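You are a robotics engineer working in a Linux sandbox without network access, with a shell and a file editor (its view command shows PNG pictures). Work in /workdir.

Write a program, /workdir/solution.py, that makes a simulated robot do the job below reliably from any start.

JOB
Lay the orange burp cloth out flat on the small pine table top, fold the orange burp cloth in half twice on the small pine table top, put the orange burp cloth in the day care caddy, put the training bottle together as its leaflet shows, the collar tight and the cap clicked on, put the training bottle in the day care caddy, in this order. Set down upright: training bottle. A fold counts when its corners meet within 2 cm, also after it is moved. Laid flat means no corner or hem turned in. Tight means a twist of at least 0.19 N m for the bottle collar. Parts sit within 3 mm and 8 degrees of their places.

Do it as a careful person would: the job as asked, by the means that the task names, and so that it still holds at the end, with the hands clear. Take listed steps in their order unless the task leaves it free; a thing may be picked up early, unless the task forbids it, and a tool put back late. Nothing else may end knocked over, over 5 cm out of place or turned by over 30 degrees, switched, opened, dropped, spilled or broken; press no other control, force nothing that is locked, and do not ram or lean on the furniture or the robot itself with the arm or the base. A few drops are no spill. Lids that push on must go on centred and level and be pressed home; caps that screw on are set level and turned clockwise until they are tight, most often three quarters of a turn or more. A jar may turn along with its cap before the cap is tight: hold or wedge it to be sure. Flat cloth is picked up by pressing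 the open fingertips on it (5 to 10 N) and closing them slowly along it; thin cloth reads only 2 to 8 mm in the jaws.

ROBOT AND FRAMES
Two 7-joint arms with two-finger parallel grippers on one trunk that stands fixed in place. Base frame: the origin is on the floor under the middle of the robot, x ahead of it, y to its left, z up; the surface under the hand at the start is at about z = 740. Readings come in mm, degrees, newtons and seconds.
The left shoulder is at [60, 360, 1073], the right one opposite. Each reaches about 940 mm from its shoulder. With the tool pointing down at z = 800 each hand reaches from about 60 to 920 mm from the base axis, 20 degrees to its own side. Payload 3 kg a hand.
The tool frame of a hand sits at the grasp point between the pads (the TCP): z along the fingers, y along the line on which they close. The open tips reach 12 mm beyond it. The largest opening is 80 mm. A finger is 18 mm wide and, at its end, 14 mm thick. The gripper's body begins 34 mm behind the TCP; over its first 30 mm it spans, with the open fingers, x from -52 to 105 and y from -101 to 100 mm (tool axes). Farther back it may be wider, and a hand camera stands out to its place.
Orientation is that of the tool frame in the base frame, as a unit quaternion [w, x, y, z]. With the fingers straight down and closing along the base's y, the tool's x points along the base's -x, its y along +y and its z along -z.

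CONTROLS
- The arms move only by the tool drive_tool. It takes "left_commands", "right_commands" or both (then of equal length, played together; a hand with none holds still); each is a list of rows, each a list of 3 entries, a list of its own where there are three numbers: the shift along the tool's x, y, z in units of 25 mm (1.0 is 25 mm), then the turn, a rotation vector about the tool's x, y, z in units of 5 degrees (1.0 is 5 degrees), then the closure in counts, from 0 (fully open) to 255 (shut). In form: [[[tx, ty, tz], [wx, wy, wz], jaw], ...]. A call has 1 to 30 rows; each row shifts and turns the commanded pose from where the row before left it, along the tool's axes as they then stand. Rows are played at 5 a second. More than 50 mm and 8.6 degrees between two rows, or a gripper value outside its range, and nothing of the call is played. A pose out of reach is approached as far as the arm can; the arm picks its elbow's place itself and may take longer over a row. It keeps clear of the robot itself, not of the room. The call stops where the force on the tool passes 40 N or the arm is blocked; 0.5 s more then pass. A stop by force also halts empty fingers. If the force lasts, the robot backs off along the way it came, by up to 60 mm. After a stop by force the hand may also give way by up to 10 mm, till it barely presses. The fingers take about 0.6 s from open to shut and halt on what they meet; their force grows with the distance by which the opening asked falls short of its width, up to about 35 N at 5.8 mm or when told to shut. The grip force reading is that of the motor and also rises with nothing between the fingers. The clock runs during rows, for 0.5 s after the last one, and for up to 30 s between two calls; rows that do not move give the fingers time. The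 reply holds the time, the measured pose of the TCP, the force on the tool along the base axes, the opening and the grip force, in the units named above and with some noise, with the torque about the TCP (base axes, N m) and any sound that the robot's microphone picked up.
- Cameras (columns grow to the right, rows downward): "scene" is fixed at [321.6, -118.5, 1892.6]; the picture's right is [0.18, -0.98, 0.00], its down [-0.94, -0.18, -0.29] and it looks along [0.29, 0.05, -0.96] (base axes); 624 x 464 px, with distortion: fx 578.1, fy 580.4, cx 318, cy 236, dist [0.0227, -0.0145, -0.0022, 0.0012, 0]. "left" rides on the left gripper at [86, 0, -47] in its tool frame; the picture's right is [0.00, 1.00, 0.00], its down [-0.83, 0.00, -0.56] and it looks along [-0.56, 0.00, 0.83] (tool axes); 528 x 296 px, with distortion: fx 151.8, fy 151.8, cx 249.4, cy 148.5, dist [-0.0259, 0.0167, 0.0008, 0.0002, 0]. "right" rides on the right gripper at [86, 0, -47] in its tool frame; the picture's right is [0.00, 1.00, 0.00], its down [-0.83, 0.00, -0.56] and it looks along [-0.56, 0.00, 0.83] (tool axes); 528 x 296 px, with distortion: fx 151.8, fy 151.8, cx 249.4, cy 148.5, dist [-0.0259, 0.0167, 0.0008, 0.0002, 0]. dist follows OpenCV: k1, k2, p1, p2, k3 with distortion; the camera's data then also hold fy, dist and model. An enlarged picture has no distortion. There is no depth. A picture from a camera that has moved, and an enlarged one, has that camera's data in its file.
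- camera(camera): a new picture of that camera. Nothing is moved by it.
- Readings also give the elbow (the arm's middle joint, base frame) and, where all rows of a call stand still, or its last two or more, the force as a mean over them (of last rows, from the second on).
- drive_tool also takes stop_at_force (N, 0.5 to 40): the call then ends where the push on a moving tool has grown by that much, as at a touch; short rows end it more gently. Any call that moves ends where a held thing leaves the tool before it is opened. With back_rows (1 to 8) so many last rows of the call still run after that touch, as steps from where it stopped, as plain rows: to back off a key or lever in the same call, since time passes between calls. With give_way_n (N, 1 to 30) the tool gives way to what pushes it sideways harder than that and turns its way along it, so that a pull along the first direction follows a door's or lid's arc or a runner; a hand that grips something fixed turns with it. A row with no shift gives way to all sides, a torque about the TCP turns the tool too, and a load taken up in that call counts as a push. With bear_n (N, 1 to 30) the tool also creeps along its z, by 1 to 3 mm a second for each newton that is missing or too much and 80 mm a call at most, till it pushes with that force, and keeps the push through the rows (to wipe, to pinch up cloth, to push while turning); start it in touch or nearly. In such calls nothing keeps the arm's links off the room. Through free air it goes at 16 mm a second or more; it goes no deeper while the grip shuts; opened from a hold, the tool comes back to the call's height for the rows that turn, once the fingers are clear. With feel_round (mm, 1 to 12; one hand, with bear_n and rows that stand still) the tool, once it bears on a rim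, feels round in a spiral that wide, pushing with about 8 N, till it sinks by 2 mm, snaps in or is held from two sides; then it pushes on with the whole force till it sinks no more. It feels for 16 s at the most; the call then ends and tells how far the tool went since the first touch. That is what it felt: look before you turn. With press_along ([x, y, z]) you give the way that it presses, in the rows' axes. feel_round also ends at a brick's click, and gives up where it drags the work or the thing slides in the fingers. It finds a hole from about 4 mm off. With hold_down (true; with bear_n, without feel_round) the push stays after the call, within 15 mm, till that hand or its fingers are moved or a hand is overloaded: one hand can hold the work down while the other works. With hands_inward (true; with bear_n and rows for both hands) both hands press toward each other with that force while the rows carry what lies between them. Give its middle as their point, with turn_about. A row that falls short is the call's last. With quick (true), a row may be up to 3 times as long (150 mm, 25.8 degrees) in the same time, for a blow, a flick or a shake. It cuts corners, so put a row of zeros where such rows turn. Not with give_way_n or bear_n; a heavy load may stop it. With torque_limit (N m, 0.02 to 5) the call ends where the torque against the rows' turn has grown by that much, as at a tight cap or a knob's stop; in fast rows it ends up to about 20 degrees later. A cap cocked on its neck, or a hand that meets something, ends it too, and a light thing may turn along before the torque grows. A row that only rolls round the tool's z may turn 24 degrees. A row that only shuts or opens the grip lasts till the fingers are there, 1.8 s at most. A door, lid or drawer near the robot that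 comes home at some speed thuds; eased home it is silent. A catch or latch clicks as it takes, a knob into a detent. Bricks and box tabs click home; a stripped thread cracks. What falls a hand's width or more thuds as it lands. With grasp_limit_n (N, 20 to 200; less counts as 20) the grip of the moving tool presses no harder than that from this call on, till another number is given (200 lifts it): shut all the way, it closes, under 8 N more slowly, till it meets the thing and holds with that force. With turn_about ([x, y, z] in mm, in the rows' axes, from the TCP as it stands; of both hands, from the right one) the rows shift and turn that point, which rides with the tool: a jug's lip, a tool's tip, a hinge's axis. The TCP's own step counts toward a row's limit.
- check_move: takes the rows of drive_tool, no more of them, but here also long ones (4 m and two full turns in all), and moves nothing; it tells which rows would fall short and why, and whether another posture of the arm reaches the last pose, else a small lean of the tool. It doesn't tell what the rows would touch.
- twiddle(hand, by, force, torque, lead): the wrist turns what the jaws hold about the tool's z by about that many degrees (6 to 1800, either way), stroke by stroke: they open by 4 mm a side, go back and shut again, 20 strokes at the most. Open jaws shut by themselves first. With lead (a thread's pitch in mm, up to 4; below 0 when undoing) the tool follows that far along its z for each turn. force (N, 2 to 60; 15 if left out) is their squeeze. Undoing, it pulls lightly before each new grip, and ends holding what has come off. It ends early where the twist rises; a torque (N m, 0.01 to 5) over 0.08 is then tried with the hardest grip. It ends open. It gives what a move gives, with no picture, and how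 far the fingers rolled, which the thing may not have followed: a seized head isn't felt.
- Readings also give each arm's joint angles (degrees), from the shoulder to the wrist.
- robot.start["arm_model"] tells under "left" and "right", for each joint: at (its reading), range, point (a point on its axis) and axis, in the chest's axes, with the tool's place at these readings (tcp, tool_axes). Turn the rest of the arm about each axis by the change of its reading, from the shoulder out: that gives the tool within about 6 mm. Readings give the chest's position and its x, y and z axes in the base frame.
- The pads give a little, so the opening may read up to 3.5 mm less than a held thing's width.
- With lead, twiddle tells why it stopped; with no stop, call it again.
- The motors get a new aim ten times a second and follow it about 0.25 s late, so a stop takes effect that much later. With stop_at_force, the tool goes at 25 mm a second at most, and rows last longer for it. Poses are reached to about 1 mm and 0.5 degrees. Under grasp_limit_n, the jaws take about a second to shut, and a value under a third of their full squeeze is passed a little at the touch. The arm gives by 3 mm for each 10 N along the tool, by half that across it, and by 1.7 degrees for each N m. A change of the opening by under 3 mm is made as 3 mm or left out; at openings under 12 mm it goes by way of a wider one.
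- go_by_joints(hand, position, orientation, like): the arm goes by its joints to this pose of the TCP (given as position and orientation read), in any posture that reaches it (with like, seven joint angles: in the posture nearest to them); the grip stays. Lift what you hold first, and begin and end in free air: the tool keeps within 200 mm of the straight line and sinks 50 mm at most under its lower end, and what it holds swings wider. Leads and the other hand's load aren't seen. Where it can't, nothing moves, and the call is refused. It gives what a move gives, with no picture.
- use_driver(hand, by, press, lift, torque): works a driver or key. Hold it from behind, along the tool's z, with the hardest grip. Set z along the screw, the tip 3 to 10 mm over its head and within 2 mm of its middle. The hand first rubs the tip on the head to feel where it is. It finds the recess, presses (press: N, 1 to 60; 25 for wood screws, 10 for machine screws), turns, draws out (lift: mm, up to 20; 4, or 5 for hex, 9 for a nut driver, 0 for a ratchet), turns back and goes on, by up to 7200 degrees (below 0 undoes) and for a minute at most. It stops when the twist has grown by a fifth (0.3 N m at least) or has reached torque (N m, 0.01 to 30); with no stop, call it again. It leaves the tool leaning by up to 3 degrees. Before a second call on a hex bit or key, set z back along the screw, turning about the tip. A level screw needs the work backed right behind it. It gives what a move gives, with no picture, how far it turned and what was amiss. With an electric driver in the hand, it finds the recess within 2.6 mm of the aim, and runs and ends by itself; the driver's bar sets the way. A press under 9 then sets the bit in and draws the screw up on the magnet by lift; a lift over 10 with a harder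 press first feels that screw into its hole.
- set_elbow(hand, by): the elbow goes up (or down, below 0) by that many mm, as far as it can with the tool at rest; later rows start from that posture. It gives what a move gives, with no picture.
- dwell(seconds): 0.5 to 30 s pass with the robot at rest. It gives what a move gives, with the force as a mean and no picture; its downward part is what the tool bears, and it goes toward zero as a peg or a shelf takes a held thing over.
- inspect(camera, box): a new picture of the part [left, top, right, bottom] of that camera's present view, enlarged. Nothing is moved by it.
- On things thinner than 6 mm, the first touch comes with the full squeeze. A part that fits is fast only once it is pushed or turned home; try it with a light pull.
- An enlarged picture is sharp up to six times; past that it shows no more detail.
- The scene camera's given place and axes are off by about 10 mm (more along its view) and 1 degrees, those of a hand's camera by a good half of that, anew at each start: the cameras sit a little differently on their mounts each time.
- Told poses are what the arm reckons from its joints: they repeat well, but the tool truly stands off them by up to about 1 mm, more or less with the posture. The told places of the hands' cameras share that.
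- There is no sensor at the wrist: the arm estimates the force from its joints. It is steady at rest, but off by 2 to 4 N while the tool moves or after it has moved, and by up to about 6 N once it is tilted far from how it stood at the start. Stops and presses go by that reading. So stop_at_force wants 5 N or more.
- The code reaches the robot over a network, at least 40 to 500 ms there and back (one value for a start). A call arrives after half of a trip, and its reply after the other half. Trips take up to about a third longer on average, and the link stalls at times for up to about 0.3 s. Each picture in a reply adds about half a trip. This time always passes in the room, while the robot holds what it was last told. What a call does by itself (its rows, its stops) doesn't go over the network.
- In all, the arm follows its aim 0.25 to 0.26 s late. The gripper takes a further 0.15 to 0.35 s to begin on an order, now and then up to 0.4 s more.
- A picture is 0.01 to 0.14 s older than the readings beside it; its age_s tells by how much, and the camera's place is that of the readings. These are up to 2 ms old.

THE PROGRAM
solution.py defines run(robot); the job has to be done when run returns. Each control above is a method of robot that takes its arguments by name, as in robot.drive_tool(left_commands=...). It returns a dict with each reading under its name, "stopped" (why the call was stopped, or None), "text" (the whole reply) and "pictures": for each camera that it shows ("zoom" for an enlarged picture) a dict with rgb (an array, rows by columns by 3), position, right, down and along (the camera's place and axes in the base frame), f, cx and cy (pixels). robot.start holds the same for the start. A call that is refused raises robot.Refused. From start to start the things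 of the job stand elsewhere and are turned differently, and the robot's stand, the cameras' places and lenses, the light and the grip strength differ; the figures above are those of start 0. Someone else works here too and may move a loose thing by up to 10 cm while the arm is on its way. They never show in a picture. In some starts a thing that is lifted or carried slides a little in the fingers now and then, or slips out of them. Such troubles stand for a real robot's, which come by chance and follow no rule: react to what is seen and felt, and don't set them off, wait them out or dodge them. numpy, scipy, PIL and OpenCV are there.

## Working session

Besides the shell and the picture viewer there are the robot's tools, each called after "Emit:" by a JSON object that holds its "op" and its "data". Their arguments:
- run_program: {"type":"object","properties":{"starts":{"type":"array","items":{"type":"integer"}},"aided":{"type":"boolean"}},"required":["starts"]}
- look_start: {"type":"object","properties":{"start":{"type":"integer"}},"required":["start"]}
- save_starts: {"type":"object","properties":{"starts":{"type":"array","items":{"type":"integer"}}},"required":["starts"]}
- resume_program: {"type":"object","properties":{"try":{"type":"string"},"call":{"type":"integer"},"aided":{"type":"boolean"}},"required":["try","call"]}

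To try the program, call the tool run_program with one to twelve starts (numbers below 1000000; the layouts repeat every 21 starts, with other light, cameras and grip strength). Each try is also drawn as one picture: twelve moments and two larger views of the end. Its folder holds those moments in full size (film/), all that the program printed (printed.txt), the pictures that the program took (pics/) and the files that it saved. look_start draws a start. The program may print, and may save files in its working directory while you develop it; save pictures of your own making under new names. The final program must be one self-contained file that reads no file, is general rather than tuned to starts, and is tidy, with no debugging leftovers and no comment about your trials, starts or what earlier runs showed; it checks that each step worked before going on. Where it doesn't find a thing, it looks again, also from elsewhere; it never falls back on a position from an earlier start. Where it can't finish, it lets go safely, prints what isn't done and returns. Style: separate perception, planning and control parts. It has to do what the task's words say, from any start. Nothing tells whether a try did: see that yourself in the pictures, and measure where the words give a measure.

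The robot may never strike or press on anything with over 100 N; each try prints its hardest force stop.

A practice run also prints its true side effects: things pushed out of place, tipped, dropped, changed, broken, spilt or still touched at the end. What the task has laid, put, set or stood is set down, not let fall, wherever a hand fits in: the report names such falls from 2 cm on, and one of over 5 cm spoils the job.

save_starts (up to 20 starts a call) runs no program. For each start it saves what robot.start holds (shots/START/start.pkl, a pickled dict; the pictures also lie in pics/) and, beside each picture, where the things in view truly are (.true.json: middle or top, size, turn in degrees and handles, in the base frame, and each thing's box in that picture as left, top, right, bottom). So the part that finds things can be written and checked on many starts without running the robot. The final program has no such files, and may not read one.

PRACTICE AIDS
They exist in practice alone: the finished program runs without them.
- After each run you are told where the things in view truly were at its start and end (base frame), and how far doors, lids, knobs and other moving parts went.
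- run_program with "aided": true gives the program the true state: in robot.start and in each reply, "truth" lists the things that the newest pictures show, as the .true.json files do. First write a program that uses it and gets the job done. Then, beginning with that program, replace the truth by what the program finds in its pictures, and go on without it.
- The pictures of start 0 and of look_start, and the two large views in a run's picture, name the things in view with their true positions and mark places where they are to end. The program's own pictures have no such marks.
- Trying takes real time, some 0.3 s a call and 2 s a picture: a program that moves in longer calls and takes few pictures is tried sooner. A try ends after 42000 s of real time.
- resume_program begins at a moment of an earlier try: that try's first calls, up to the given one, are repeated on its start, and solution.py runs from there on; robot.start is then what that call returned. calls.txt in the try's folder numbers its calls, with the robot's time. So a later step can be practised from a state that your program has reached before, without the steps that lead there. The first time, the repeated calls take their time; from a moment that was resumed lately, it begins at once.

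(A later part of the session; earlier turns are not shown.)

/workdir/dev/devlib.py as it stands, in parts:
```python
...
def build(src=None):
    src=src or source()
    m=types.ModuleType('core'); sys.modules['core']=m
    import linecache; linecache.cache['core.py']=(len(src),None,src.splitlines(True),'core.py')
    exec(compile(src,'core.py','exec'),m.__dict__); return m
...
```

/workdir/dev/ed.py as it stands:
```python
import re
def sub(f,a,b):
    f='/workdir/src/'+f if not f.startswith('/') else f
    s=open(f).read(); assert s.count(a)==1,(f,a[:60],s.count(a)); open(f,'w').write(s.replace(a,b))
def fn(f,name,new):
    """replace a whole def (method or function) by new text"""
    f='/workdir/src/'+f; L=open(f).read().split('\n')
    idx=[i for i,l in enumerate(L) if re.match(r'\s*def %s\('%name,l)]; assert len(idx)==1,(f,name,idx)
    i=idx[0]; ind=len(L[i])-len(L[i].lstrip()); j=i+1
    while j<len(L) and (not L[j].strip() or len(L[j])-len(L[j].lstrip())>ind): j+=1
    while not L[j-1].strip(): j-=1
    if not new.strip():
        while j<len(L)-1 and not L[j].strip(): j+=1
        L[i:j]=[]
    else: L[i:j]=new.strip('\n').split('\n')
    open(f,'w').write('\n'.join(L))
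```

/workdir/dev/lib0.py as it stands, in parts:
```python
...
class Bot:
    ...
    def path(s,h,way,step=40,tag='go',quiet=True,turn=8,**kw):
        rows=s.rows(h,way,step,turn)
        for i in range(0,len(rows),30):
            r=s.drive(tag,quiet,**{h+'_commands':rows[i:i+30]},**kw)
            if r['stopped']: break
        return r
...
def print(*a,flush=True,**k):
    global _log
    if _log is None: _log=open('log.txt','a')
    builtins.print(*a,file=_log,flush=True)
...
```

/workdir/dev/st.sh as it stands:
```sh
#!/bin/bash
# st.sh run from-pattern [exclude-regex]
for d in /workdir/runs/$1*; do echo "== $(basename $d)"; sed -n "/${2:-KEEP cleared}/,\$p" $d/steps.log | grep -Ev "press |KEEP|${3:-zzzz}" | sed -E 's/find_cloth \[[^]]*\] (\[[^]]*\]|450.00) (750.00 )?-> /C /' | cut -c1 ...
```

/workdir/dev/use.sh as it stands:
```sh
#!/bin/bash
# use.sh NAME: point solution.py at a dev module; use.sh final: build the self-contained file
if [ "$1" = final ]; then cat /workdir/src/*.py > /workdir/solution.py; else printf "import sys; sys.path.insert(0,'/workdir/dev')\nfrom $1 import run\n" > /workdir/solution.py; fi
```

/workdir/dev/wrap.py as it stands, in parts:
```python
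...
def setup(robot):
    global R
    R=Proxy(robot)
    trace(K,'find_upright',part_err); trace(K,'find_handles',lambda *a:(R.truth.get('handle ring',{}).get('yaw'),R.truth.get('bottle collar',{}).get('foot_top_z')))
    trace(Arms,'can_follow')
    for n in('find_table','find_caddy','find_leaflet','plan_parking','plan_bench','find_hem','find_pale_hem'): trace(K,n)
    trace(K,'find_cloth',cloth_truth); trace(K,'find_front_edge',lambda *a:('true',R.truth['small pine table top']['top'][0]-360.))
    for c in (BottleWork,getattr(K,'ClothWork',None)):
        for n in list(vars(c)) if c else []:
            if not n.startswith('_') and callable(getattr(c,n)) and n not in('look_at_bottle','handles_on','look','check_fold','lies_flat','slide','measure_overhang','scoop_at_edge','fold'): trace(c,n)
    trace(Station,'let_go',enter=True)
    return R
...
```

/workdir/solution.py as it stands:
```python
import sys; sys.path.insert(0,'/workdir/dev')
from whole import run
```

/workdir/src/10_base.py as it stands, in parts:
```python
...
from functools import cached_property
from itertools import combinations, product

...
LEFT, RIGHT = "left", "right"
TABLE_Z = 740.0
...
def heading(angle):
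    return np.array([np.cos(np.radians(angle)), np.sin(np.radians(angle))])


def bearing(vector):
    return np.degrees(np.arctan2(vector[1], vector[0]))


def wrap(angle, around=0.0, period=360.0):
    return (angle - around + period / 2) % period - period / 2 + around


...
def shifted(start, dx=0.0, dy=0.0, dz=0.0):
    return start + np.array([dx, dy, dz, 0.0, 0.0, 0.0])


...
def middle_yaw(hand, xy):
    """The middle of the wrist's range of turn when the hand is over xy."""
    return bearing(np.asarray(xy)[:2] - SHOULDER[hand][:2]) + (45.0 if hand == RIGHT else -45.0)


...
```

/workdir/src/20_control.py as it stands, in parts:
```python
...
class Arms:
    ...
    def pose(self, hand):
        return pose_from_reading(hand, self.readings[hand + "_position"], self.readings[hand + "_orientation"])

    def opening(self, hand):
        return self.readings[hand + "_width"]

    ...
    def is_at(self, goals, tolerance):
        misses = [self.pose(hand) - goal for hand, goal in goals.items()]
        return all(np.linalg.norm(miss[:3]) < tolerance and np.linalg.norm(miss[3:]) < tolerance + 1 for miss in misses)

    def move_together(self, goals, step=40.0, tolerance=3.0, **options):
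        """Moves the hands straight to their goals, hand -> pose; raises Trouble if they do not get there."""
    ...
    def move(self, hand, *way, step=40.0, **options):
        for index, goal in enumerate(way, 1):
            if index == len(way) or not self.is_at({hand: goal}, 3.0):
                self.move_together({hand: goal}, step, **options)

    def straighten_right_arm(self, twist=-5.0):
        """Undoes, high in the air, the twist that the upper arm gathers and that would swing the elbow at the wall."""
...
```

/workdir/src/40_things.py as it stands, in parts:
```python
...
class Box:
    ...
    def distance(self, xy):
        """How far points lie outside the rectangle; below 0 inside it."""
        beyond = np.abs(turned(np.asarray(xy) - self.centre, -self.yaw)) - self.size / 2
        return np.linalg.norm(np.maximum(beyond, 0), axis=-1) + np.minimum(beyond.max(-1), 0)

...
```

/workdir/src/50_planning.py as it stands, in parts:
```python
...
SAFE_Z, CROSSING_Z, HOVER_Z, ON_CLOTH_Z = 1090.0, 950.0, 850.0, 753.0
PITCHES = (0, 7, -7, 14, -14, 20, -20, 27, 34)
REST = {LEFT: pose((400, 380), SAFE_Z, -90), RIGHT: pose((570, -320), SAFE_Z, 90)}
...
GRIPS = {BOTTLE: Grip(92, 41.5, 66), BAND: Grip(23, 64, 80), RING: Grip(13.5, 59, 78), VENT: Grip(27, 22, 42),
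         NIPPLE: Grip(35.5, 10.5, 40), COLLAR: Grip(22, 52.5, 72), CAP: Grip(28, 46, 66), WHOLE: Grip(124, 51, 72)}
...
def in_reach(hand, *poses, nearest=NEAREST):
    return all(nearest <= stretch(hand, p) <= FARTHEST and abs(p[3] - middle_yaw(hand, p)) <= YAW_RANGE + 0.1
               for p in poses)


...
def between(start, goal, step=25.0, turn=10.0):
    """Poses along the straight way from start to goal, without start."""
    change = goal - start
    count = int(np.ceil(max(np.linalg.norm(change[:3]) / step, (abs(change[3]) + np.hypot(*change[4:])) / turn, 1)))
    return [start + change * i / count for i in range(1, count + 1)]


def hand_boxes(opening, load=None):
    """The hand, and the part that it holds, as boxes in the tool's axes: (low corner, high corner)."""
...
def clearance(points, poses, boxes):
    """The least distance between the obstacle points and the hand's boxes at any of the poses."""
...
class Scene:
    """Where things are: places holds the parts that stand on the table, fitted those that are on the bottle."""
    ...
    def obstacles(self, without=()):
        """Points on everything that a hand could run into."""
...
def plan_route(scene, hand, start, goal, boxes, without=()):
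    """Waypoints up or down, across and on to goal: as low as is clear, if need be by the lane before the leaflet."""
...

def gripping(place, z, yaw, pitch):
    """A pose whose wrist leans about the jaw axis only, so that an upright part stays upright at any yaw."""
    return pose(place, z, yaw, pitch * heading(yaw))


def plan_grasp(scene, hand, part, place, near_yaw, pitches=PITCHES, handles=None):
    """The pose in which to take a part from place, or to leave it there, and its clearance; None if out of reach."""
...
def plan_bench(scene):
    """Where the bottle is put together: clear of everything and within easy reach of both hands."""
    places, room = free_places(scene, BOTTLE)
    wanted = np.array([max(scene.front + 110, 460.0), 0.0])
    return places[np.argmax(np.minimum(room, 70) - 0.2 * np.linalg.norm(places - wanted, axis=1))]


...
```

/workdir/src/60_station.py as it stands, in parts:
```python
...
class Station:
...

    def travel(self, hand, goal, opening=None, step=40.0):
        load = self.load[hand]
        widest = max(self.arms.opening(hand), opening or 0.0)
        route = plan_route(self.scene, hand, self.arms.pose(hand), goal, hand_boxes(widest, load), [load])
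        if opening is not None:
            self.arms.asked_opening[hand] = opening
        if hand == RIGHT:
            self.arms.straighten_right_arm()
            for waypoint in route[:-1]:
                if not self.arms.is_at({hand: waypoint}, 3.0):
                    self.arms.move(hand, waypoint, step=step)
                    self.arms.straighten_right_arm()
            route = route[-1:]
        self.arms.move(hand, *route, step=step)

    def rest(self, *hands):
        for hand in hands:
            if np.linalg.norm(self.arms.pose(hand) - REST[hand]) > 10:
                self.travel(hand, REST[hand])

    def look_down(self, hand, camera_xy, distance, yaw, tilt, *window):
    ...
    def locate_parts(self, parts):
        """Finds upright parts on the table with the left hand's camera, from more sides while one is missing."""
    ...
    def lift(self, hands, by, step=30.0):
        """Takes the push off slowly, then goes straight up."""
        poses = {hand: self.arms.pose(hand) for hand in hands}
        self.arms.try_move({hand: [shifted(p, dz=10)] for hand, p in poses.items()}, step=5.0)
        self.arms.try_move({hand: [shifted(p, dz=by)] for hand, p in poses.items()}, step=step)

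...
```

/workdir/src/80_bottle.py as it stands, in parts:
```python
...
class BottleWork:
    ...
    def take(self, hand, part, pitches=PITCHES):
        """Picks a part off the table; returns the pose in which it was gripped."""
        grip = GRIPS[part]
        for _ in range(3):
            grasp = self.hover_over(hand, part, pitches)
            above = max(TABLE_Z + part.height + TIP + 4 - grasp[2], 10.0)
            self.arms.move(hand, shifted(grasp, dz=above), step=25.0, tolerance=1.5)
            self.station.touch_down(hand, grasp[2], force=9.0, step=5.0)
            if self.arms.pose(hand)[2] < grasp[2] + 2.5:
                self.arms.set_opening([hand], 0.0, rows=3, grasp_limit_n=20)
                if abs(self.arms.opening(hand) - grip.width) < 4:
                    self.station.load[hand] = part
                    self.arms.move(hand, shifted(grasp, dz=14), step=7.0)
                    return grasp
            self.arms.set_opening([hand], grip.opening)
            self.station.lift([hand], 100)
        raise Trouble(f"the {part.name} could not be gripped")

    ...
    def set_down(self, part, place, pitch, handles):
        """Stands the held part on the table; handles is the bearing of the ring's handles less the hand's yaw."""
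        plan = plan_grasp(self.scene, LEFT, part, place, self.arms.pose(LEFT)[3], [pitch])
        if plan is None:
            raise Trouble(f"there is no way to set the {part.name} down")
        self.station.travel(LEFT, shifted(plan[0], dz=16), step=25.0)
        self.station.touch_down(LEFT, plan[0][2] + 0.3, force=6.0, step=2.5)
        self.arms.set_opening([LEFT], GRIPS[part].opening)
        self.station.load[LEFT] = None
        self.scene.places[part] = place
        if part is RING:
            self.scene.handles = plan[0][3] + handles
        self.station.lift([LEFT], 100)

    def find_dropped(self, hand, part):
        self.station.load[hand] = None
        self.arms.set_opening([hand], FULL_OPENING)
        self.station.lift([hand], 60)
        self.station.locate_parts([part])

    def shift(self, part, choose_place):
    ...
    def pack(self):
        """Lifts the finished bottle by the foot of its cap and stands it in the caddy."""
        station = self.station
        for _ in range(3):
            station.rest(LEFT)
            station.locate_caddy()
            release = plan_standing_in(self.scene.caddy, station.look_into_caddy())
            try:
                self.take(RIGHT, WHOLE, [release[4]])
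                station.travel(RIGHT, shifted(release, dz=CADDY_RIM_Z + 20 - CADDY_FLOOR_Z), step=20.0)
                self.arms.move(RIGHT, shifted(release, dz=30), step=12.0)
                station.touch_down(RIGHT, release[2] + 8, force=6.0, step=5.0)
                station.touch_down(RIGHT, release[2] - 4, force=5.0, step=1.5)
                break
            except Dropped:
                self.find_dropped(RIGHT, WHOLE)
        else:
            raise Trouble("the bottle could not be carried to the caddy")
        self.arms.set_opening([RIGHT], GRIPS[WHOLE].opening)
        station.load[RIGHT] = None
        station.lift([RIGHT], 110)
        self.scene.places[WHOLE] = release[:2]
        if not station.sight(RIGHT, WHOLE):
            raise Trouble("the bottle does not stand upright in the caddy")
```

```bash
cd /workdir; grep -E "^(54[89]|55[0-9]|560) " runs/115_start224/calls.log | cut -c1-420; sed -n 676,690p runs/115_start233/calls.log | cut -c1-330; tail -30 runs/115_start224/printed.txt; grep -l "left the tool" runs/1*/calls.log; grep -h "left the tool" runs/[01]*/calls.log | cut -c1-200 | tail -30
```

```text
548 None inspect {'camera': 'right', 'box': [94, 37, 389, 203]} 
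549 871.1 drive_tool  r[3] [458.8, -7.7, 902.1] F[1.6, -0.5, 1.0] Tz-0.04 w72.2 g0.1 E[173, -266, 1365] J[37, 12, 5, 131, -2, 37, -14] ["right joints allow a turn about the tool's z of: [140.0, -200.0]"]
550 873.4 drive_tool {'stop_at_force': 9.0} r[8] [459.0, -7.7, 864.2] F[0.8, -0.1, 1.5] Tz-0.12 w72.2 g0.1 E[192, -252, 1352] J[37, 17, 4, 131, -2, 32, -14] ["right joints allow a turn about the tool's z of: [170.0, -230.0]"]
551 875.5 drive_tool {'grasp_limit_n': 20} r[3] [459.0, -7.7, 864.3] F[0.7, 0.0, 1.6] Tz-0.13 w51.8 g19.2 E[192, -252, 1352] J[37, 17, 4, 131, -2, 32, -14] ["right joints allow a turn about the tool's z of: [170.0, -230.0]"]
552 876.7 drive_tool  r[2] [459.6, -7.1, 877.8] F[1.5, -0.1, -1.9] Tz0.06 w51.8 g19.2 E[186, -258, 1357] J[37, 15, 5, 131, -2, 34, -14] ["right joints allow a turn about the tool's z of: [140.0, -230.0]"]
553 878.4 drive_tool  r[4] [459.5, -6.9, 944.1] F[1.0, -0.2, -0.1] Tz-0.26 w27.8 g0.0 E[155, -281, 1376] J[36, 8, 5, 130, -1, 43, -14] ["right joints allow a turn about the tool's z of: [130.0, -200.0]", 'stopped in row 4 (right hand): the held thing left the tool; the commanded pose is now the measured one']
554 880.0 drive_tool  r[1] [459.5, -6.9, 944.2] F[1.1, 0.3, -0.2] Tz-0.23 w79.9 g0.2 E[155, -281, 1376] J[36, 8, 5, 130, -1, 43, -14] ["right joints allow a turn about the tool's z of: [130.0, -200.0]"]
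555 881.1 drive_tool  r[2] [459.3, -7.2, 954.0] F[0.3, -0.3, -0.9] Tz-0.15 w79.9 g0.0 E[150, -285, 1377] J[36, 6, 6, 129, -1, 44, -14] ["right joints allow a turn about the tool's z of: [130.0, -190.0]"]
556 882.2 drive_tool  r[2] [459.9, -6.6, 1004.1] F[0.9, -0.3, 0.0] Tz-0.14 w79.9 g0.1 E[130, -298, 1386] J[36, 2, 6, 126, -1, 52, -15] ["right joints allow a turn about the tool's z of: [130.0, -190.0]"]
557 883.6 drive_tool  l[1] [400.4, 380.2, 1066.2] F[-0.6, 0.3, -1.1] Tz0.07 w79.5 g0.2 E[-53, 253, 1360] ["left joints allow a turn about the tool's z of: [170.0, -270.0]"]
558 887.9 drive_tool  l[7] [520.8, 151.9, 1067.8] F[0.0, 0.1, 0.9] Tz0.2 w79.5 g0.1 E[134, 337, 1390] ["left joints allow a turn about the tool's z of: [80.0, -50.0]"]
559 888.8 drive_tool  l[1] [519.7, 149.6, 1065.2] F[0.2, -1.8, -0.6] Tz0.08 w79.5 g0.2 E[135, 334, 1389] ["left joints allow a turn about the tool's z of: [80.0, 0.0]"]
560 None inspect {'camera': 'left', 'box': [79, 0, 417, 189]} 
# find_handles [561.4  -0.3] 818.00 -> 90.00 (-89.00 (826.00 851.00))
# look_from_above -5.87 ->
496 725.8 drive_tool  l[4] [561.3, -0.0, 883.8] F[-0.4, 0.1, -2.0] Tz0.36 w49.8 g0.0 E[267, 287, 1314] ["left joints allow a turn about the tool's z of: [270.0, -120.0]"]
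497 727.4 drive_tool {'stop_at_force': 7.0} l[5] [561.2, -0.3, 863.4] F[-0.2, 0.1, -2.1] Tz0.13 w49.8 g0.1 E[277, 284, 1305] ["left joints allow a turn about the tool's z of: [270.0, -120.0]"]
498 728.6 drive_tool {'bear_n': 6} l[3] [562.0, -0.2, 857.1] F[-2.1, 1.9, 6.5] Tz0.23 w50.0 g0.2 E[279, 282, 1302] ["left joints allow a turn about the tool's z of: [270.0, -120.0]"]
499 730.5 drive_tool {'grasp_limit_n': 200} l[2] [562.3, -0.3, 857.1] F[-1.3, 0.6, 6.0] Tz0.3 w42.8 g30.5 E[279, 282, 1302] ["left joints allow a turn about the tool's z of: [270.0, -120.0]"]
500 731.9 drive_tool {'bear_n': 30} l[5] [563.4, -1.4, 857.3] F[-0.2, -0.4, 1.4] Tz0.16 w42.8 g30.6 E[280, 282, 1302] ["left joints allow a turn about the tool's z of: [270.0, -120.0]", 'stopped in row 5 (left hand): the force on the tool passed its limit at 41 N (the readings are from after the stop); the commanded']
501 738.1 drive_tool {'bear_n': 30, 'torque_limit': 1.0} l[28] [564.7, -5.1, 855.9] F[-3.4, -2.2, 29.4] Tz0.39 w42.8 g31.0 E[318, 336, 1270] ["left joints allow a turn about the tool's z of: [130.0, -260.0]"]
# roll 140.00 5.00 -> None
502 739.3 drive_tool {'bear_n': 4} l[3] [563.7, -3.5, 856.3] F[1.3, -4.4, 5.6] Tz0.21 w42.8 g31.0 E[317, 337, 1272] ["left joints allow a turn about the tool's z of: [130.0, -260.0]"]
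503 740.7 drive_tool  l[1] [563.5, -3.7, 856.2] F[-0.1, -2.1, -1.2] Tz0.23 w53.8 g0.0 E[317, 337, 1272] ["left joints allow a turn about the tool's z of: [130.0, -260.0]"]
504 741.7 drive_tool  l[2] [563.4, -1.2, 862.8] F[-1.2, -1.7, -1.0] Tz0.12 w53.8 g0.1 E[314, 340, 1276] ["left joints allow a turn about the tool's z of: [130.0, -260.0]"]
505 742.7 drive_tool  l[2] [562.9, -3.5, 897.0] F[1.7, -0.1, -1.3] Tz-0.05 w53.8 g0.1 E[301, 342, 1292] ["left joints allow a turn about the tool's z of: [130.0, -230.0]"]
506 743.6 drive_tool  l[2] [563.0, -4.1, 947.3] F[2.1, 0.1, -2.9] Tz0.08 w53.8 g0.1 E[283, 344, 1310] ["left joints allow a turn about the tool's z of: [130.0, -220.0]"]
507 747.9 drive_tool  l[18] [561.7, 0.1, 946.3] F[0.0, 0.1, -2.8] Tz0.2 w53.8 g0.1 E[241, 297, 1337] ["left joints allow a turn about the tool's z of: [270.0, -80.0]"]
Stopped: a hand did not get where it was sent (out of reach).
Not done: put the bottle in the caddy.
runs/113_start219/calls.log
runs/115_start222/calls.log
runs/115_start224/calls.log
41 63.4 drive_tool {'grasp_limit_n': 20} l[3] [589.8, 117.3, 830.2] F[-0.9, 0.1, -0.5] Tz0.07 w41.5 g12.7 ["left joints allow a turn about the tool's z of: [180.0, -220.0]", 'stopped in row 1 (left ha
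50 66.0 drive_tool {'grasp_limit_n': 20} l[3] [623.4, 212.2, 830.7] F[-0.6, -0.2, 3.0] Tz0.02 w41.9 g20.1 ["left joints allow a turn about the tool's z of: [170.0, -230.0]", 'stopped in row 2 (left ha
40 57.0 drive_tool  l[9] [718.3, 330.5, 868.2] F[0.8, 0.0, 0.3] Tz0.19 w21.6 g0.1 E[302, 358, 1290] ["left joints allow a turn about the tool's z of: [150.0, -240.0]", 'stopped in row 6 (left hand): t
375 566.8 drive_tool  l[2] [704.8, 210.6, 889.0] F[0.6, 0.0, -2.5] Tz0.06 w33.1 g0.0 E[271, 230, 1284] ["left joints allow a turn about the tool's z of: [160.0, -230.0]", 'stopped in row 2 (left hand)
423 629.9 drive_tool  l[4] [705.0, 61.5, 882.5] F[1.4, -0.1, -1.3] Tz0.07 w54.2 g0.0 E[274, 183, 1245] ["left joints allow a turn about the tool's z of: [170.0, -200.0]", 'heard: thud', 'stopped in ro
553 878.4 drive_tool  r[4] [459.5, -6.9, 944.1] F[1.0, -0.2, -0.1] Tz-0.26 w27.8 g0.0 E[155, -281, 1376] J[36, 8, 5, 130, -1, 43, -14] ["right joints allow a turn about the tool's z of: [130.0, -200.0
```

View /workdir/runs/115_start224/film.png

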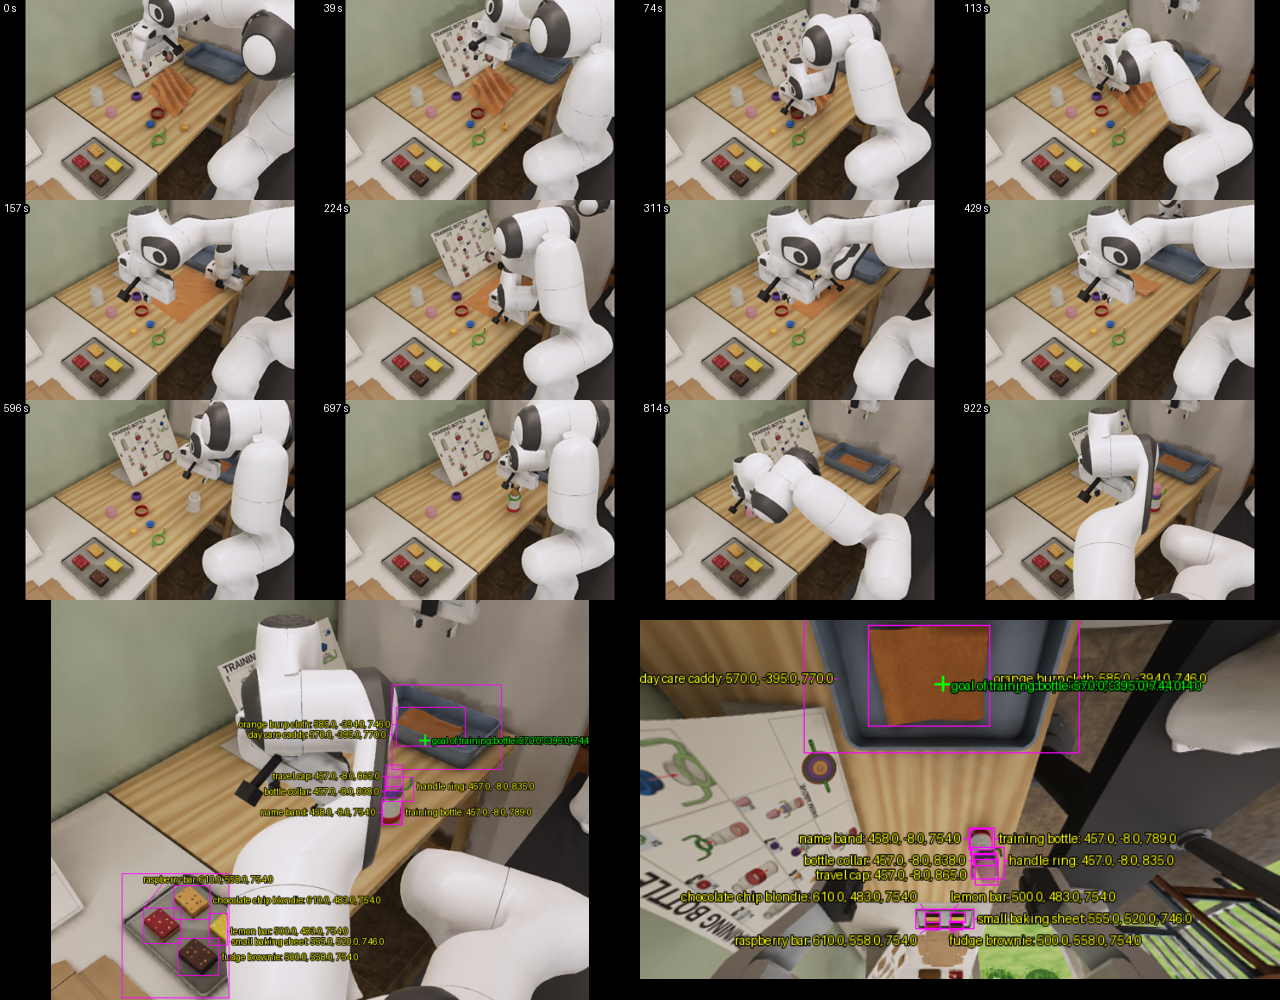

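```bash
cd /workdir; grep -E "^(37[1-7]|41[89]|42[0-6]) " runs/115_start222/calls.log | cut -c1-150;  dev/st.sh 115_start222 "KEEP packed" "find_handles" | sed -n 1,45p | cut -c1-190; grep -E "^(3[5-9]|4[0-2]) " runs/113_start219/calls.log | cut -c1-150; ls runs/115_start222
```

```text
371 560.1 drive_tool  l[4] [706.2, 210.7, 854.2] F[0.8, 0.2, -0.4] Tz-0.03 w66.5 g0.0 E[284, 225, 1267] ["left joints allow a turn about the tool's z 
372 561.7 drive_tool {'stop_at_force': 9.0} l[5] [706.7, 211.3, 831.7] F[1.6, 0.1, 0.2] Tz0.13 w66.5 g0.1 E[292, 223, 1257] ["left joints allow a turn
373 564.5 drive_tool {'grasp_limit_n': 20} l[3] [706.3, 210.9, 831.8] F[1.0, 0.6, -1.1] Tz0.06 w41.3 g18.4 E[292, 222, 1257] ["left joints allow a tur
374 565.7 drive_tool  l[3] [705.3, 211.1, 845.2] F[1.2, 0.1, -2.3] Tz-0.08 w41.3 g17.5 E[287, 222, 1262] ["left joints allow a turn about the tool's z
375 566.8 drive_tool  l[2] [704.8, 210.6, 889.0] F[0.6, 0.0, -2.5] Tz0.06 w33.1 g0.0 E[271, 230, 1284] ["left joints allow a turn about the tool's z o
376 568.2 drive_tool  l[1] [704.8, 210.7, 888.9] F[0.6, 0.0, -2.3] Tz0.05 w79.7 g0.0 E[271, 230, 1284] ["left joints allow a turn about the tool's z o
377 569.2 drive_tool  l[2] [704.7, 210.6, 898.6] F[0.8, -0.9, -3.2] Tz-0.01 w79.7 g0.1 E[269, 231, 1289] ["left joints allow a turn about the tool's z
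418 None inspect {'camera': 'left', 'box': [149, 55, 368, 178]} 
419 624.0 drive_tool  l[4] [706.0, 61.6, 774.0] F[1.5, -0.1, -0.8] Tz0.12 w79.7 g0.1 E[297, 168, 1187] ["left joints allow a turn about the tool's z o
420 625.2 drive_tool {'stop_at_force': 9.0} l[3] [705.8, 61.7, 763.0] F[0.5, 0.6, -0.9] Tz0.11 w79.7 g0.1 E[300, 167, 1181] ["left joints allow a turn
421 627.2 drive_tool {'grasp_limit_n': 20} l[3] [705.9, 61.7, 763.2] F[0.6, 0.5, -1.1] Tz0.1 w64.8 g20.5 E[300, 168, 1182] ["left joints allow a turn 
422 628.2 drive_tool  l[2] [704.8, 61.2, 777.0] F[0.8, 1.1, -2.6] Tz-0.13 w64.8 g20.6 E[297, 169, 1191] ["left joints allow a turn about the tool's z 
423 629.9 drive_tool  l[4] [705.0, 61.5, 882.5] F[1.4, -0.1, -1.3] Tz0.07 w54.2 g0.0 E[274, 183, 1245] ["left joints allow a turn about the tool's z o
424 631.2 drive_tool  l[1] [704.9, 61.7, 882.5] F[1.3, -0.6, -0.9] Tz0.07 w79.9 g0.0 E[274, 183, 1245] ["left joints allow a turn about the tool's z o
425 632.2 drive_tool  l[2] [704.7, 61.9, 892.7] F[1.6, -0.3, -2.0] Tz-0.08 w79.9 g0.0 E[272, 185, 1249] ["left joints allow a turn about the tool's z 
426 633.2 drive_tool  l[2] [705.6, 61.2, 942.6] F[1.3, 0.7, -2.1] Tz-0.01 w79.9 g0.0 E[263, 194, 1267] ["left joints allow a turn about the tool's z o
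== 115_start222
370 find_upright ((bottle 740.00)) [685.5 191.3] [726.5 232.3] -> ([705.5 210.8] 0.81) (err [ 0.5 -0.2] tz 740.00 tilt 0)
370 hover_over left bottle (0 7 -7 14 -14 20 -20 27 34) -> [705.5 210.8 832.  -88.    0.   -0. ]
374 take left bottle -> [705.5 210.8 832.  -88.    0.   -0. ]
374 plan_bench -> [455.3   0.1]
375 ! set_down bottle [455.3   0.1] 0.00 253.97 something slipped out of a hand
384 find_upright ((bottle 740.00)) [ 350.3 -349.9] [1010.3  345.1] -> ([706.8 213.1] 0.65) (err [1.8 1.1] tz 740.00 tilt 0)
384 find_dropped left bottle -> None
388 find_upright ((bottle 740.00)) [686.8 193.1] [727.8 234.1] -> ([705.8 211.8] 0.81) (err [ 0.8 -0.2] tz 740.00 tilt 0)
388 hover_over left bottle (0 7 -7 14 -14 20 -20 27 34) -> [705.8 211.8 832.  -87.8   0.   -0. ]
392 take left bottle -> [705.8 211.8 832.  -87.8   0.   -0. ]
392 plan_bench -> [455.3   0.1]
399 set_down bottle [455.3   0.1] 0.00 253.80 -> None
400 find_upright ((bottle 740.00)) [435.3 -19.9] [476.3  21.1] -> ([455.3  -0.2] 0.80) (err [ 0.3 -0.2] tz 740.00 tilt 0)
400 shift bottle -> None
403 find_upright ((name band 740.00)) [767.5  45.1] [808.5  86.1] -> ([786.   64.1] 0.72) (err [ 1.  -0.9] tz 740.00 tilt 0)
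403 hover_over left name band (0 7 -7 14 -14 20 -20 27 34) -> [786.   64.1 764.  -37.1  -5.6   4.2]
408 take left name band -> [786.   64.1 764.  -37.1  -5.6   4.2]
408 plan_parking name band -> [705.3  60.1]
414 set_down name band [705.3  60.1] -7.00 203.07 -> None
415 find_upright ((name band 740.00)) [685.3  40.1] [726.3  81.1] -> ([705.   60.8] 0.75) (err [ 0.  -0.2] tz 740.00 tilt 0)
415 shift name band -> None
418 find_upright ((name band 740.00)) [685.   40.8] [726.   81.8] -> ([705.   61.3] 0.78) (err [0.  0.3] tz 740.00 tilt 0)
418 hover_over left name band (0) -> [705.   61.3 763.  -79.9   0.   -0. ]
422 take left name band (0) -> [705.   61.3 763.  -79.9   0.   -0. ]
423 ! bring_over_bottle name band -87.34 something slipped out of a hand
433 find_upright ((name band 740.00)) [ 350.3 -349.9] [1010.3  345.1] -> ([710.   58.1] 0.69) (err [2.  0.1] tz 740.00 tilt 0)
433 find_dropped left name band -> None
437 find_upright ((bottle 740.00)) [435.3 -20.2] [476.3  20.8] -> ([455.    0.1] 0.74) (err [0.  0.1] tz 740.00 tilt 0)
437 look_from_above -87.34 ->
440 find_upright ((name band 740.00)) [690.   38.1] [731.   79.1] -> ([708.5  57.3] 0.80) (err [ 0.5 -0.7] tz 740.00 tilt 0)
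440 hover_over left name band (0) -> [708.5  57.3 763.  -89.9   0.   -0. ]
445 take left name band (0) -> [708.5  57.3 763.  -89.9   0.   -0. ]
449 find_upright ((bottle 740.00)) [435.  -19.9] [476.   21.1] -> ([455.   -0.2] 0.60) (err [ 0.  -0.2] tz 740.00 tilt 0)
449 find_upright ((name band 859.70)) [431.1 -23.5] [480.1  25.5] 2.00 -> ([455.1   1.5] 0.61) (err [0.1 0.5] tz 859.00 tilt 0)
449 offset_in_hand name band -> 1.00
449 bring_over_bottle name band -87.34 -> [455.   -0.2 883.  -87.3   0.    0. ]
452 lower_onto_bottle name band [455.   -0.2 883.  -87.3   0.    0. ] -> True
458 find_upright ((name band 744.00)) [435.  -20.2] [476.   20.8] -> ([454.    0.6] 0.39) (err [ 0.  -0.4] tz 745.00 tilt 0)
458 look_from_above -87.36 ->
458 find_upright ((name band 744.00)) [442.  -11.4] [467.   13.6] -> ([454.    0.6] 0.39) (err [ 0.  -0.4] tz 745.00 tilt 0)
458 sits_right name band -> True
458 fit name band -> None
461 find_upright ((handle ring 740.00)) [385.5 140.3] [426.5 181.3] -> ([405.3 160.6] 0.75) (err [0.3 0.6] tz 740.00 tilt 0)
461 hover_over left handle ring (0) -> [405.3 160.6 753.5 -15.    0.   -0. ]
35 48.5 drive_tool  l[4] [651.0, 219.2, 853.8] F[-0.1, 0.7, 1.6] Tz0.18 w65.9 g0.0 E[277, 324, 1314] ["left joints allow a turn about the tool's z of:
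36 50.2 drive_tool {'stop_at_force': 9.0} l[5] [651.0, 219.6, 832.2] F[0.6, 1.6, -0.4] Tz0.06 w65.9 g0.1 E[287, 323, 1304] ["left joints allow a turn 
37 52.7 drive_tool {'grasp_limit_n': 20} l[3] [651.1, 219.4, 832.2] F[0.1, 0.9, -0.4] Tz0.06 w41.6 g17.4 E[287, 323, 1304] ["left joints allow a turn 
38 53.8 drive_tool  l[2] [651.0, 219.0, 845.8] F[-1.3, 2.8, -0.2] Tz-0.04 w41.6 g17.3 E[280, 322, 1311] ["left joints allow a turn about the tool's z 
39 54.8 drive_tool  l[1] [650.6, 219.2, 867.5] F[-0.4, 1.8, 0.6] Tz0.0 w41.6 g17.6 E[271, 325, 1320] ["left joints allow a turn about the tool's z of:
40 57.0 drive_tool  l[9] [718.3, 330.5, 868.2] F[0.8, 0.0, 0.3] Tz0.19 w21.6 g0.1 E[302, 358, 1290] ["left joints allow a turn about the tool's z of: 
41 58.5 drive_tool  l[1] [718.1, 330.4, 868.3] F[0.6, 0.0, 0.3] Tz0.15 w79.9 g0.0 E[302, 358, 1290] ["left joints allow a turn about the tool's z of: 
42 59.6 drive_tool  l[2] [718.1, 330.4, 878.2] F[-0.3, 0.3, -0.3] Tz0.02 w79.9 g0.0 E[299, 359, 1295] ["left joints allow a turn about the tool's z of
calls.log
calls.txt
film
film.png
moves.pk
pics
printed.txt
solution.py
state_assembled.pk
state_band.pk
state_cap.pk
state_cleared.pk
state_collar.pk
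state_flat.pk
state_fold1.pk
state_fold2.pk
state_nipple.pk
state_packed.pk
state_ring.pk
state_vent.pk
steps.log
```

```bash
cd /workdir; python - <<'E'
import sys; sys.path.insert(0,'dev')
from ed import *
sub('10_base.py','from itertools import combinations, product','from itertools import combinations, product, takewhile')
sub('50_planning.py','''def gripping(place, z, yaw, pitch):''','''def plan_low_carry(scene, hand, start, goal, boxes, load):
    """Waypoints that keep a held part just over the bare table as far as they can, so that a slip does little harm."""
    points, end = scene.obstacles([load]), pose(goal, start[2], goal[3], goal[4:])
    aside = heading(bearing(end - start) + 90.0)
    options = [(3 * np.linalg.norm((end - start)[:2]) - 50, [])]

    def is_clear(p):
        return (in_reach(hand, p, nearest=190.0) and scene.table.distance(p[:2]) < -10
                and clearance(points, [shifted(p, dz=-CARRY_HEIGHT)], boxes) > 8)

    for share, offset in product((0.5, 0.2, 0.8), range(-160, 161, 40)):
        corner = shifted(start + share * (end - start), *(offset * aside))
        first_leg = between(start, corner, 15.0)
        track = list(takewhile(is_clear, first_leg + between(corner, end, 15.0)))
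        if track:
            way = [corner] * bool(offset and len(track) > len(first_leg)) + track[-1:]
            options.append((3 * np.linalg.norm((end - track[-1])[:2]) + 0.5 * abs(offset), way))
    return min(options, key=lambda option: option[0])[1]


def gripping(place, z, yaw, pitch):''')
sub('50_planning.py','PITCHES = (0,','CARRY_HEIGHT = 14.0\nPITCHES = (0,')
fn('60_station.py','travel','''
    def travel(self, hand, goal, opening=None, step=40.0):
        """Takes a hand to goal past everything on the table."""
        load, start = self.load[hand], self.arms.pose(hand)
        boxes = hand_boxes(max(self.arms.opening(hand), opening or 0.0), load)
        route = []
        if load and start[2] < TABLE_Z + GRIPS[load].height + 2 * CARRY_HEIGHT:
            route = plan_low_carry(self.scene, hand, start, goal, boxes, load)
        route += plan_route(self.scene, hand, [start, *route][-1], goal, boxes, [load])
        if opening is not None:
            self.arms.asked_opening[hand] = opening
        for waypoint in route[:-1]:
            if not self.arms.is_at({hand: waypoint}, 3.0):
                if hand == RIGHT:
                    self.arms.straighten_right_arm()
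                self.arms.move(hand, waypoint, step=step)
        if hand == RIGHT:
            self.arms.straighten_right_arm()
        self.arms.move(hand, goal, step=step)
''')
sub('80_bottle.py','shifted(grasp, dz=14), step=7.0)','shifted(grasp, dz=CARRY_HEIGHT), step=7.0)')
sub('80_bottle.py','shifted(plan[0], dz=16), step=25.0)','shifted(plan[0], dz=CARRY_HEIGHT), step=20.0)')
sub('80_bottle.py','''        self.station.lift([hand], 60)
        self.station.locate_parts([part])''','''        self.station.lift([hand], 60)
        self.station.rest(RIGHT)
        self.station.locate_parts([part])''')
sub('80_bottle.py','dz=CADDY_RIM_Z + 20 - CADDY_FLOOR_Z','dz=CADDY_RIM_Z + 14 - CADDY_FLOOR_Z')
sub('/workdir/dev/wrap.py',"'plan_bench',","'plan_bench','plan_low_carry',")
E
grep -n "def move" -A5 src/20_control.py | tail -7; grep -n "arms.move(" src/*.py | cut -c1-140
```

```text
--
84:    def move(self, hand, *way, step=40.0, **options):
85-        for index, goal in enumerate(way, 1):
86-            if index == len(way) or not self.is_at({hand: goal}, 3.0):
87-                self.move_together({hand: goal}, step, **options)
88-
89-    def straighten_right_arm(self, twist=-5.0):
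src/60_station.py:30:                self.arms.move(hand, waypoint, step=step)
src/60_station.py:33:        self.arms.move(hand, goal, step=step)
src/60_station.py:57:        self.arms.move(LEFT, REST[LEFT])
src/70_cloth.py:174:        self.arms.move(RIGHT, way[1], step=20.0)
src/70_cloth.py:224:        self.arms.move(RIGHT, way[0], step=25.0)
src/80_bottle.py:44:            self.arms.move(hand, shifted(grasp, dz=above), step=25.0, tolerance=1.5)
src/80_bottle.py:50:                    self.arms.move(hand, shifted(grasp, dz=CARRY_HEIGHT), step=7.0)
src/80_bottle.py:128:        self.arms.move(LEFT, shifted(over, dz=-16), step=8.0, tolerance=1.0)
src/80_bottle.py:199:            self.arms.move(LEFT, pose(place, 884.0, yaw), step=20.0, tolerance=1.5)
src/80_bottle.py:221:        self.arms.move(LEFT, pose(here, home + 14, here[3]), step=8.0)
src/80_bottle.py:248:                self.arms.move(RIGHT, shifted(release, dz=30), step=12.0)
```

```bash
cd /workdir; python - <<'E'
import sys; sys.path.insert(0,'dev')
from ed import *
fn('20_control.py','move','''
    def move(self, hand, goal, step=40.0, **options):
        self.move_together({hand: goal}, step, **options)
''')
from devlib import *
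K=build()
import pickle,time
for run in ('115_start222','115_start224','115_start239'):
    s=pickle.load(open(f'runs/{run}/state_packed.pk','rb'))['scene']
    sc=K.Scene(**{**s,'fitted':(),'places':{p:s['places'][p.name] for p in K.PARTS},**{k:K.Box(**s[k]) for k in('table','caddy','leaflet')}})
    for p in K.PARTS:
        g=K.plan_grasp(sc,'left',p,sc.places[p],0.,[0] ,sc.handles if p is K.RING else None)
        if g is None: print(p.name,'none'); del sc.places[p]; continue
        st=K.shifted(g[0],dz=14); t=time.time()
        if p is K.BOTTLE: b=K.plan_bench(sc); goal=K.pose(b,st[2],st[3])
        else: goal=K.pose(sc.places[K.BOTTLE],sc.stack_top+22+K.GRIPS[p].height,K.middle_yaw('left',sc.places[K.BOTTLE])+150*(p is K.COLLAR))
        w=K.plan_low_carry(sc,'left',st,goal,K.hand_boxes(K.GRIPS[p].width,p),p)
        print(p.name,st[:4],[x[:4] for x in w],goal[:4],'%.2fs'%(time.time()-t))
        if p is K.BOTTLE: sc.places[p]=b
        else: del sc.places[p]; sc.fitted+=(p,)
E
dev/use.sh whole
```

```text
bottle [705.5 211.3 846.    2. ] [array([657.8,  14. , 846. ,   2. ]), array([455.3,   0.1, 846. ,   2. ])] [455.3   0.1 846.    2. ] 0.03s
name band none
handle ring [405.5 160.3 767.5 -15. ] [array([394.1,  81.5, 767.5, -46. ])] [455.3   0.1 873.5 -87.3] 0.02s
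air vent [631.8 283.6 781.   -2.6] [array([484.3, 110.4, 781. , -59.7])] [455.3   0.1 887.  -87.3] 0.04s
nipple [502.5 236.1 789.5  -0.6] [array([447.5, 106.8, 789.5, -50.2])] [455.3   0.1 907.5 -87.3] 0.04s
collar none
cap [605.5 129.1 782.    2.1] [array([561.8,  91.5, 782. , -23.9])] [455.3   0.1 927.  -87.3] 0.03s
bottle noneTraceback (most recent call last):
  File "<stdin>", line 18, in <module>
KeyError: Part(name='bottle', colour=Colour(hue=115, spread=30, weakest=0.13, strongest=0.42), profile=((32, 0), (32, 4), (28.8, 76), (20.7, 98)), span=32, height=98)
```

```bash
cd /workdir; for d in runs/1[01]*; do [ -f $d/steps.log ] && awk -v d=$(basename $d) '/find_upright/ && !/2\.00 ->/ { if (match($0,/\[ *[-0-9.]+ +[-0-9.]+ *\] \[ *[-0-9.]+ +[-0-9.]+ *\] -> \(\[ *[-0-9.]+ +[-0-9.]+ *\] [-0-9.]+/)) { s=substr($0,RSTART,RLENGTH); gsub(/[\[\]()]|->/," ",s); split(s,a," "); if (a[3]-a[1]<45) { dx=a[5]-(a[1]+a[3]-1)/2; dy=a[6]-(a[2]+a[4]-1)/2; if (dx*dx+dy*dy>64 || a[7]<0.15) print d, substr($0,1,170) } } }' $d/steps.log; done | head -30; grep -c "press .*-> False" runs/1[01]*/steps.log | grep -v ":0"
```

```text
100_start228 53 find_upright ((collar 740.00)) [294.4 137.1] [335.4 178.1] -> ([311.9 178.1] 0.07) (err [-43.1 -11.9] tz 740.00 tilt 0)
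113_start223 58 find_upright ((nipple 740.00)) [474.8 154.3] [515.8 195.3] -> ([483.5 186.3] 0.02) (err [-65.5 -32.7] tz 740.00 tilt 0)
115_start224 347 find_upright ((bottle 740.00)) [825.9 254.5] [866.9 295.5] -> ([832.7 297.8] 0.10) (err [ 10.7 -24.2] tz 740.00 tilt 0)
runs/100_start218/steps.log:4
runs/115_start225/steps.log:8
runs/115_start226/steps.log:5
runs/115_start229/steps.log:4
```

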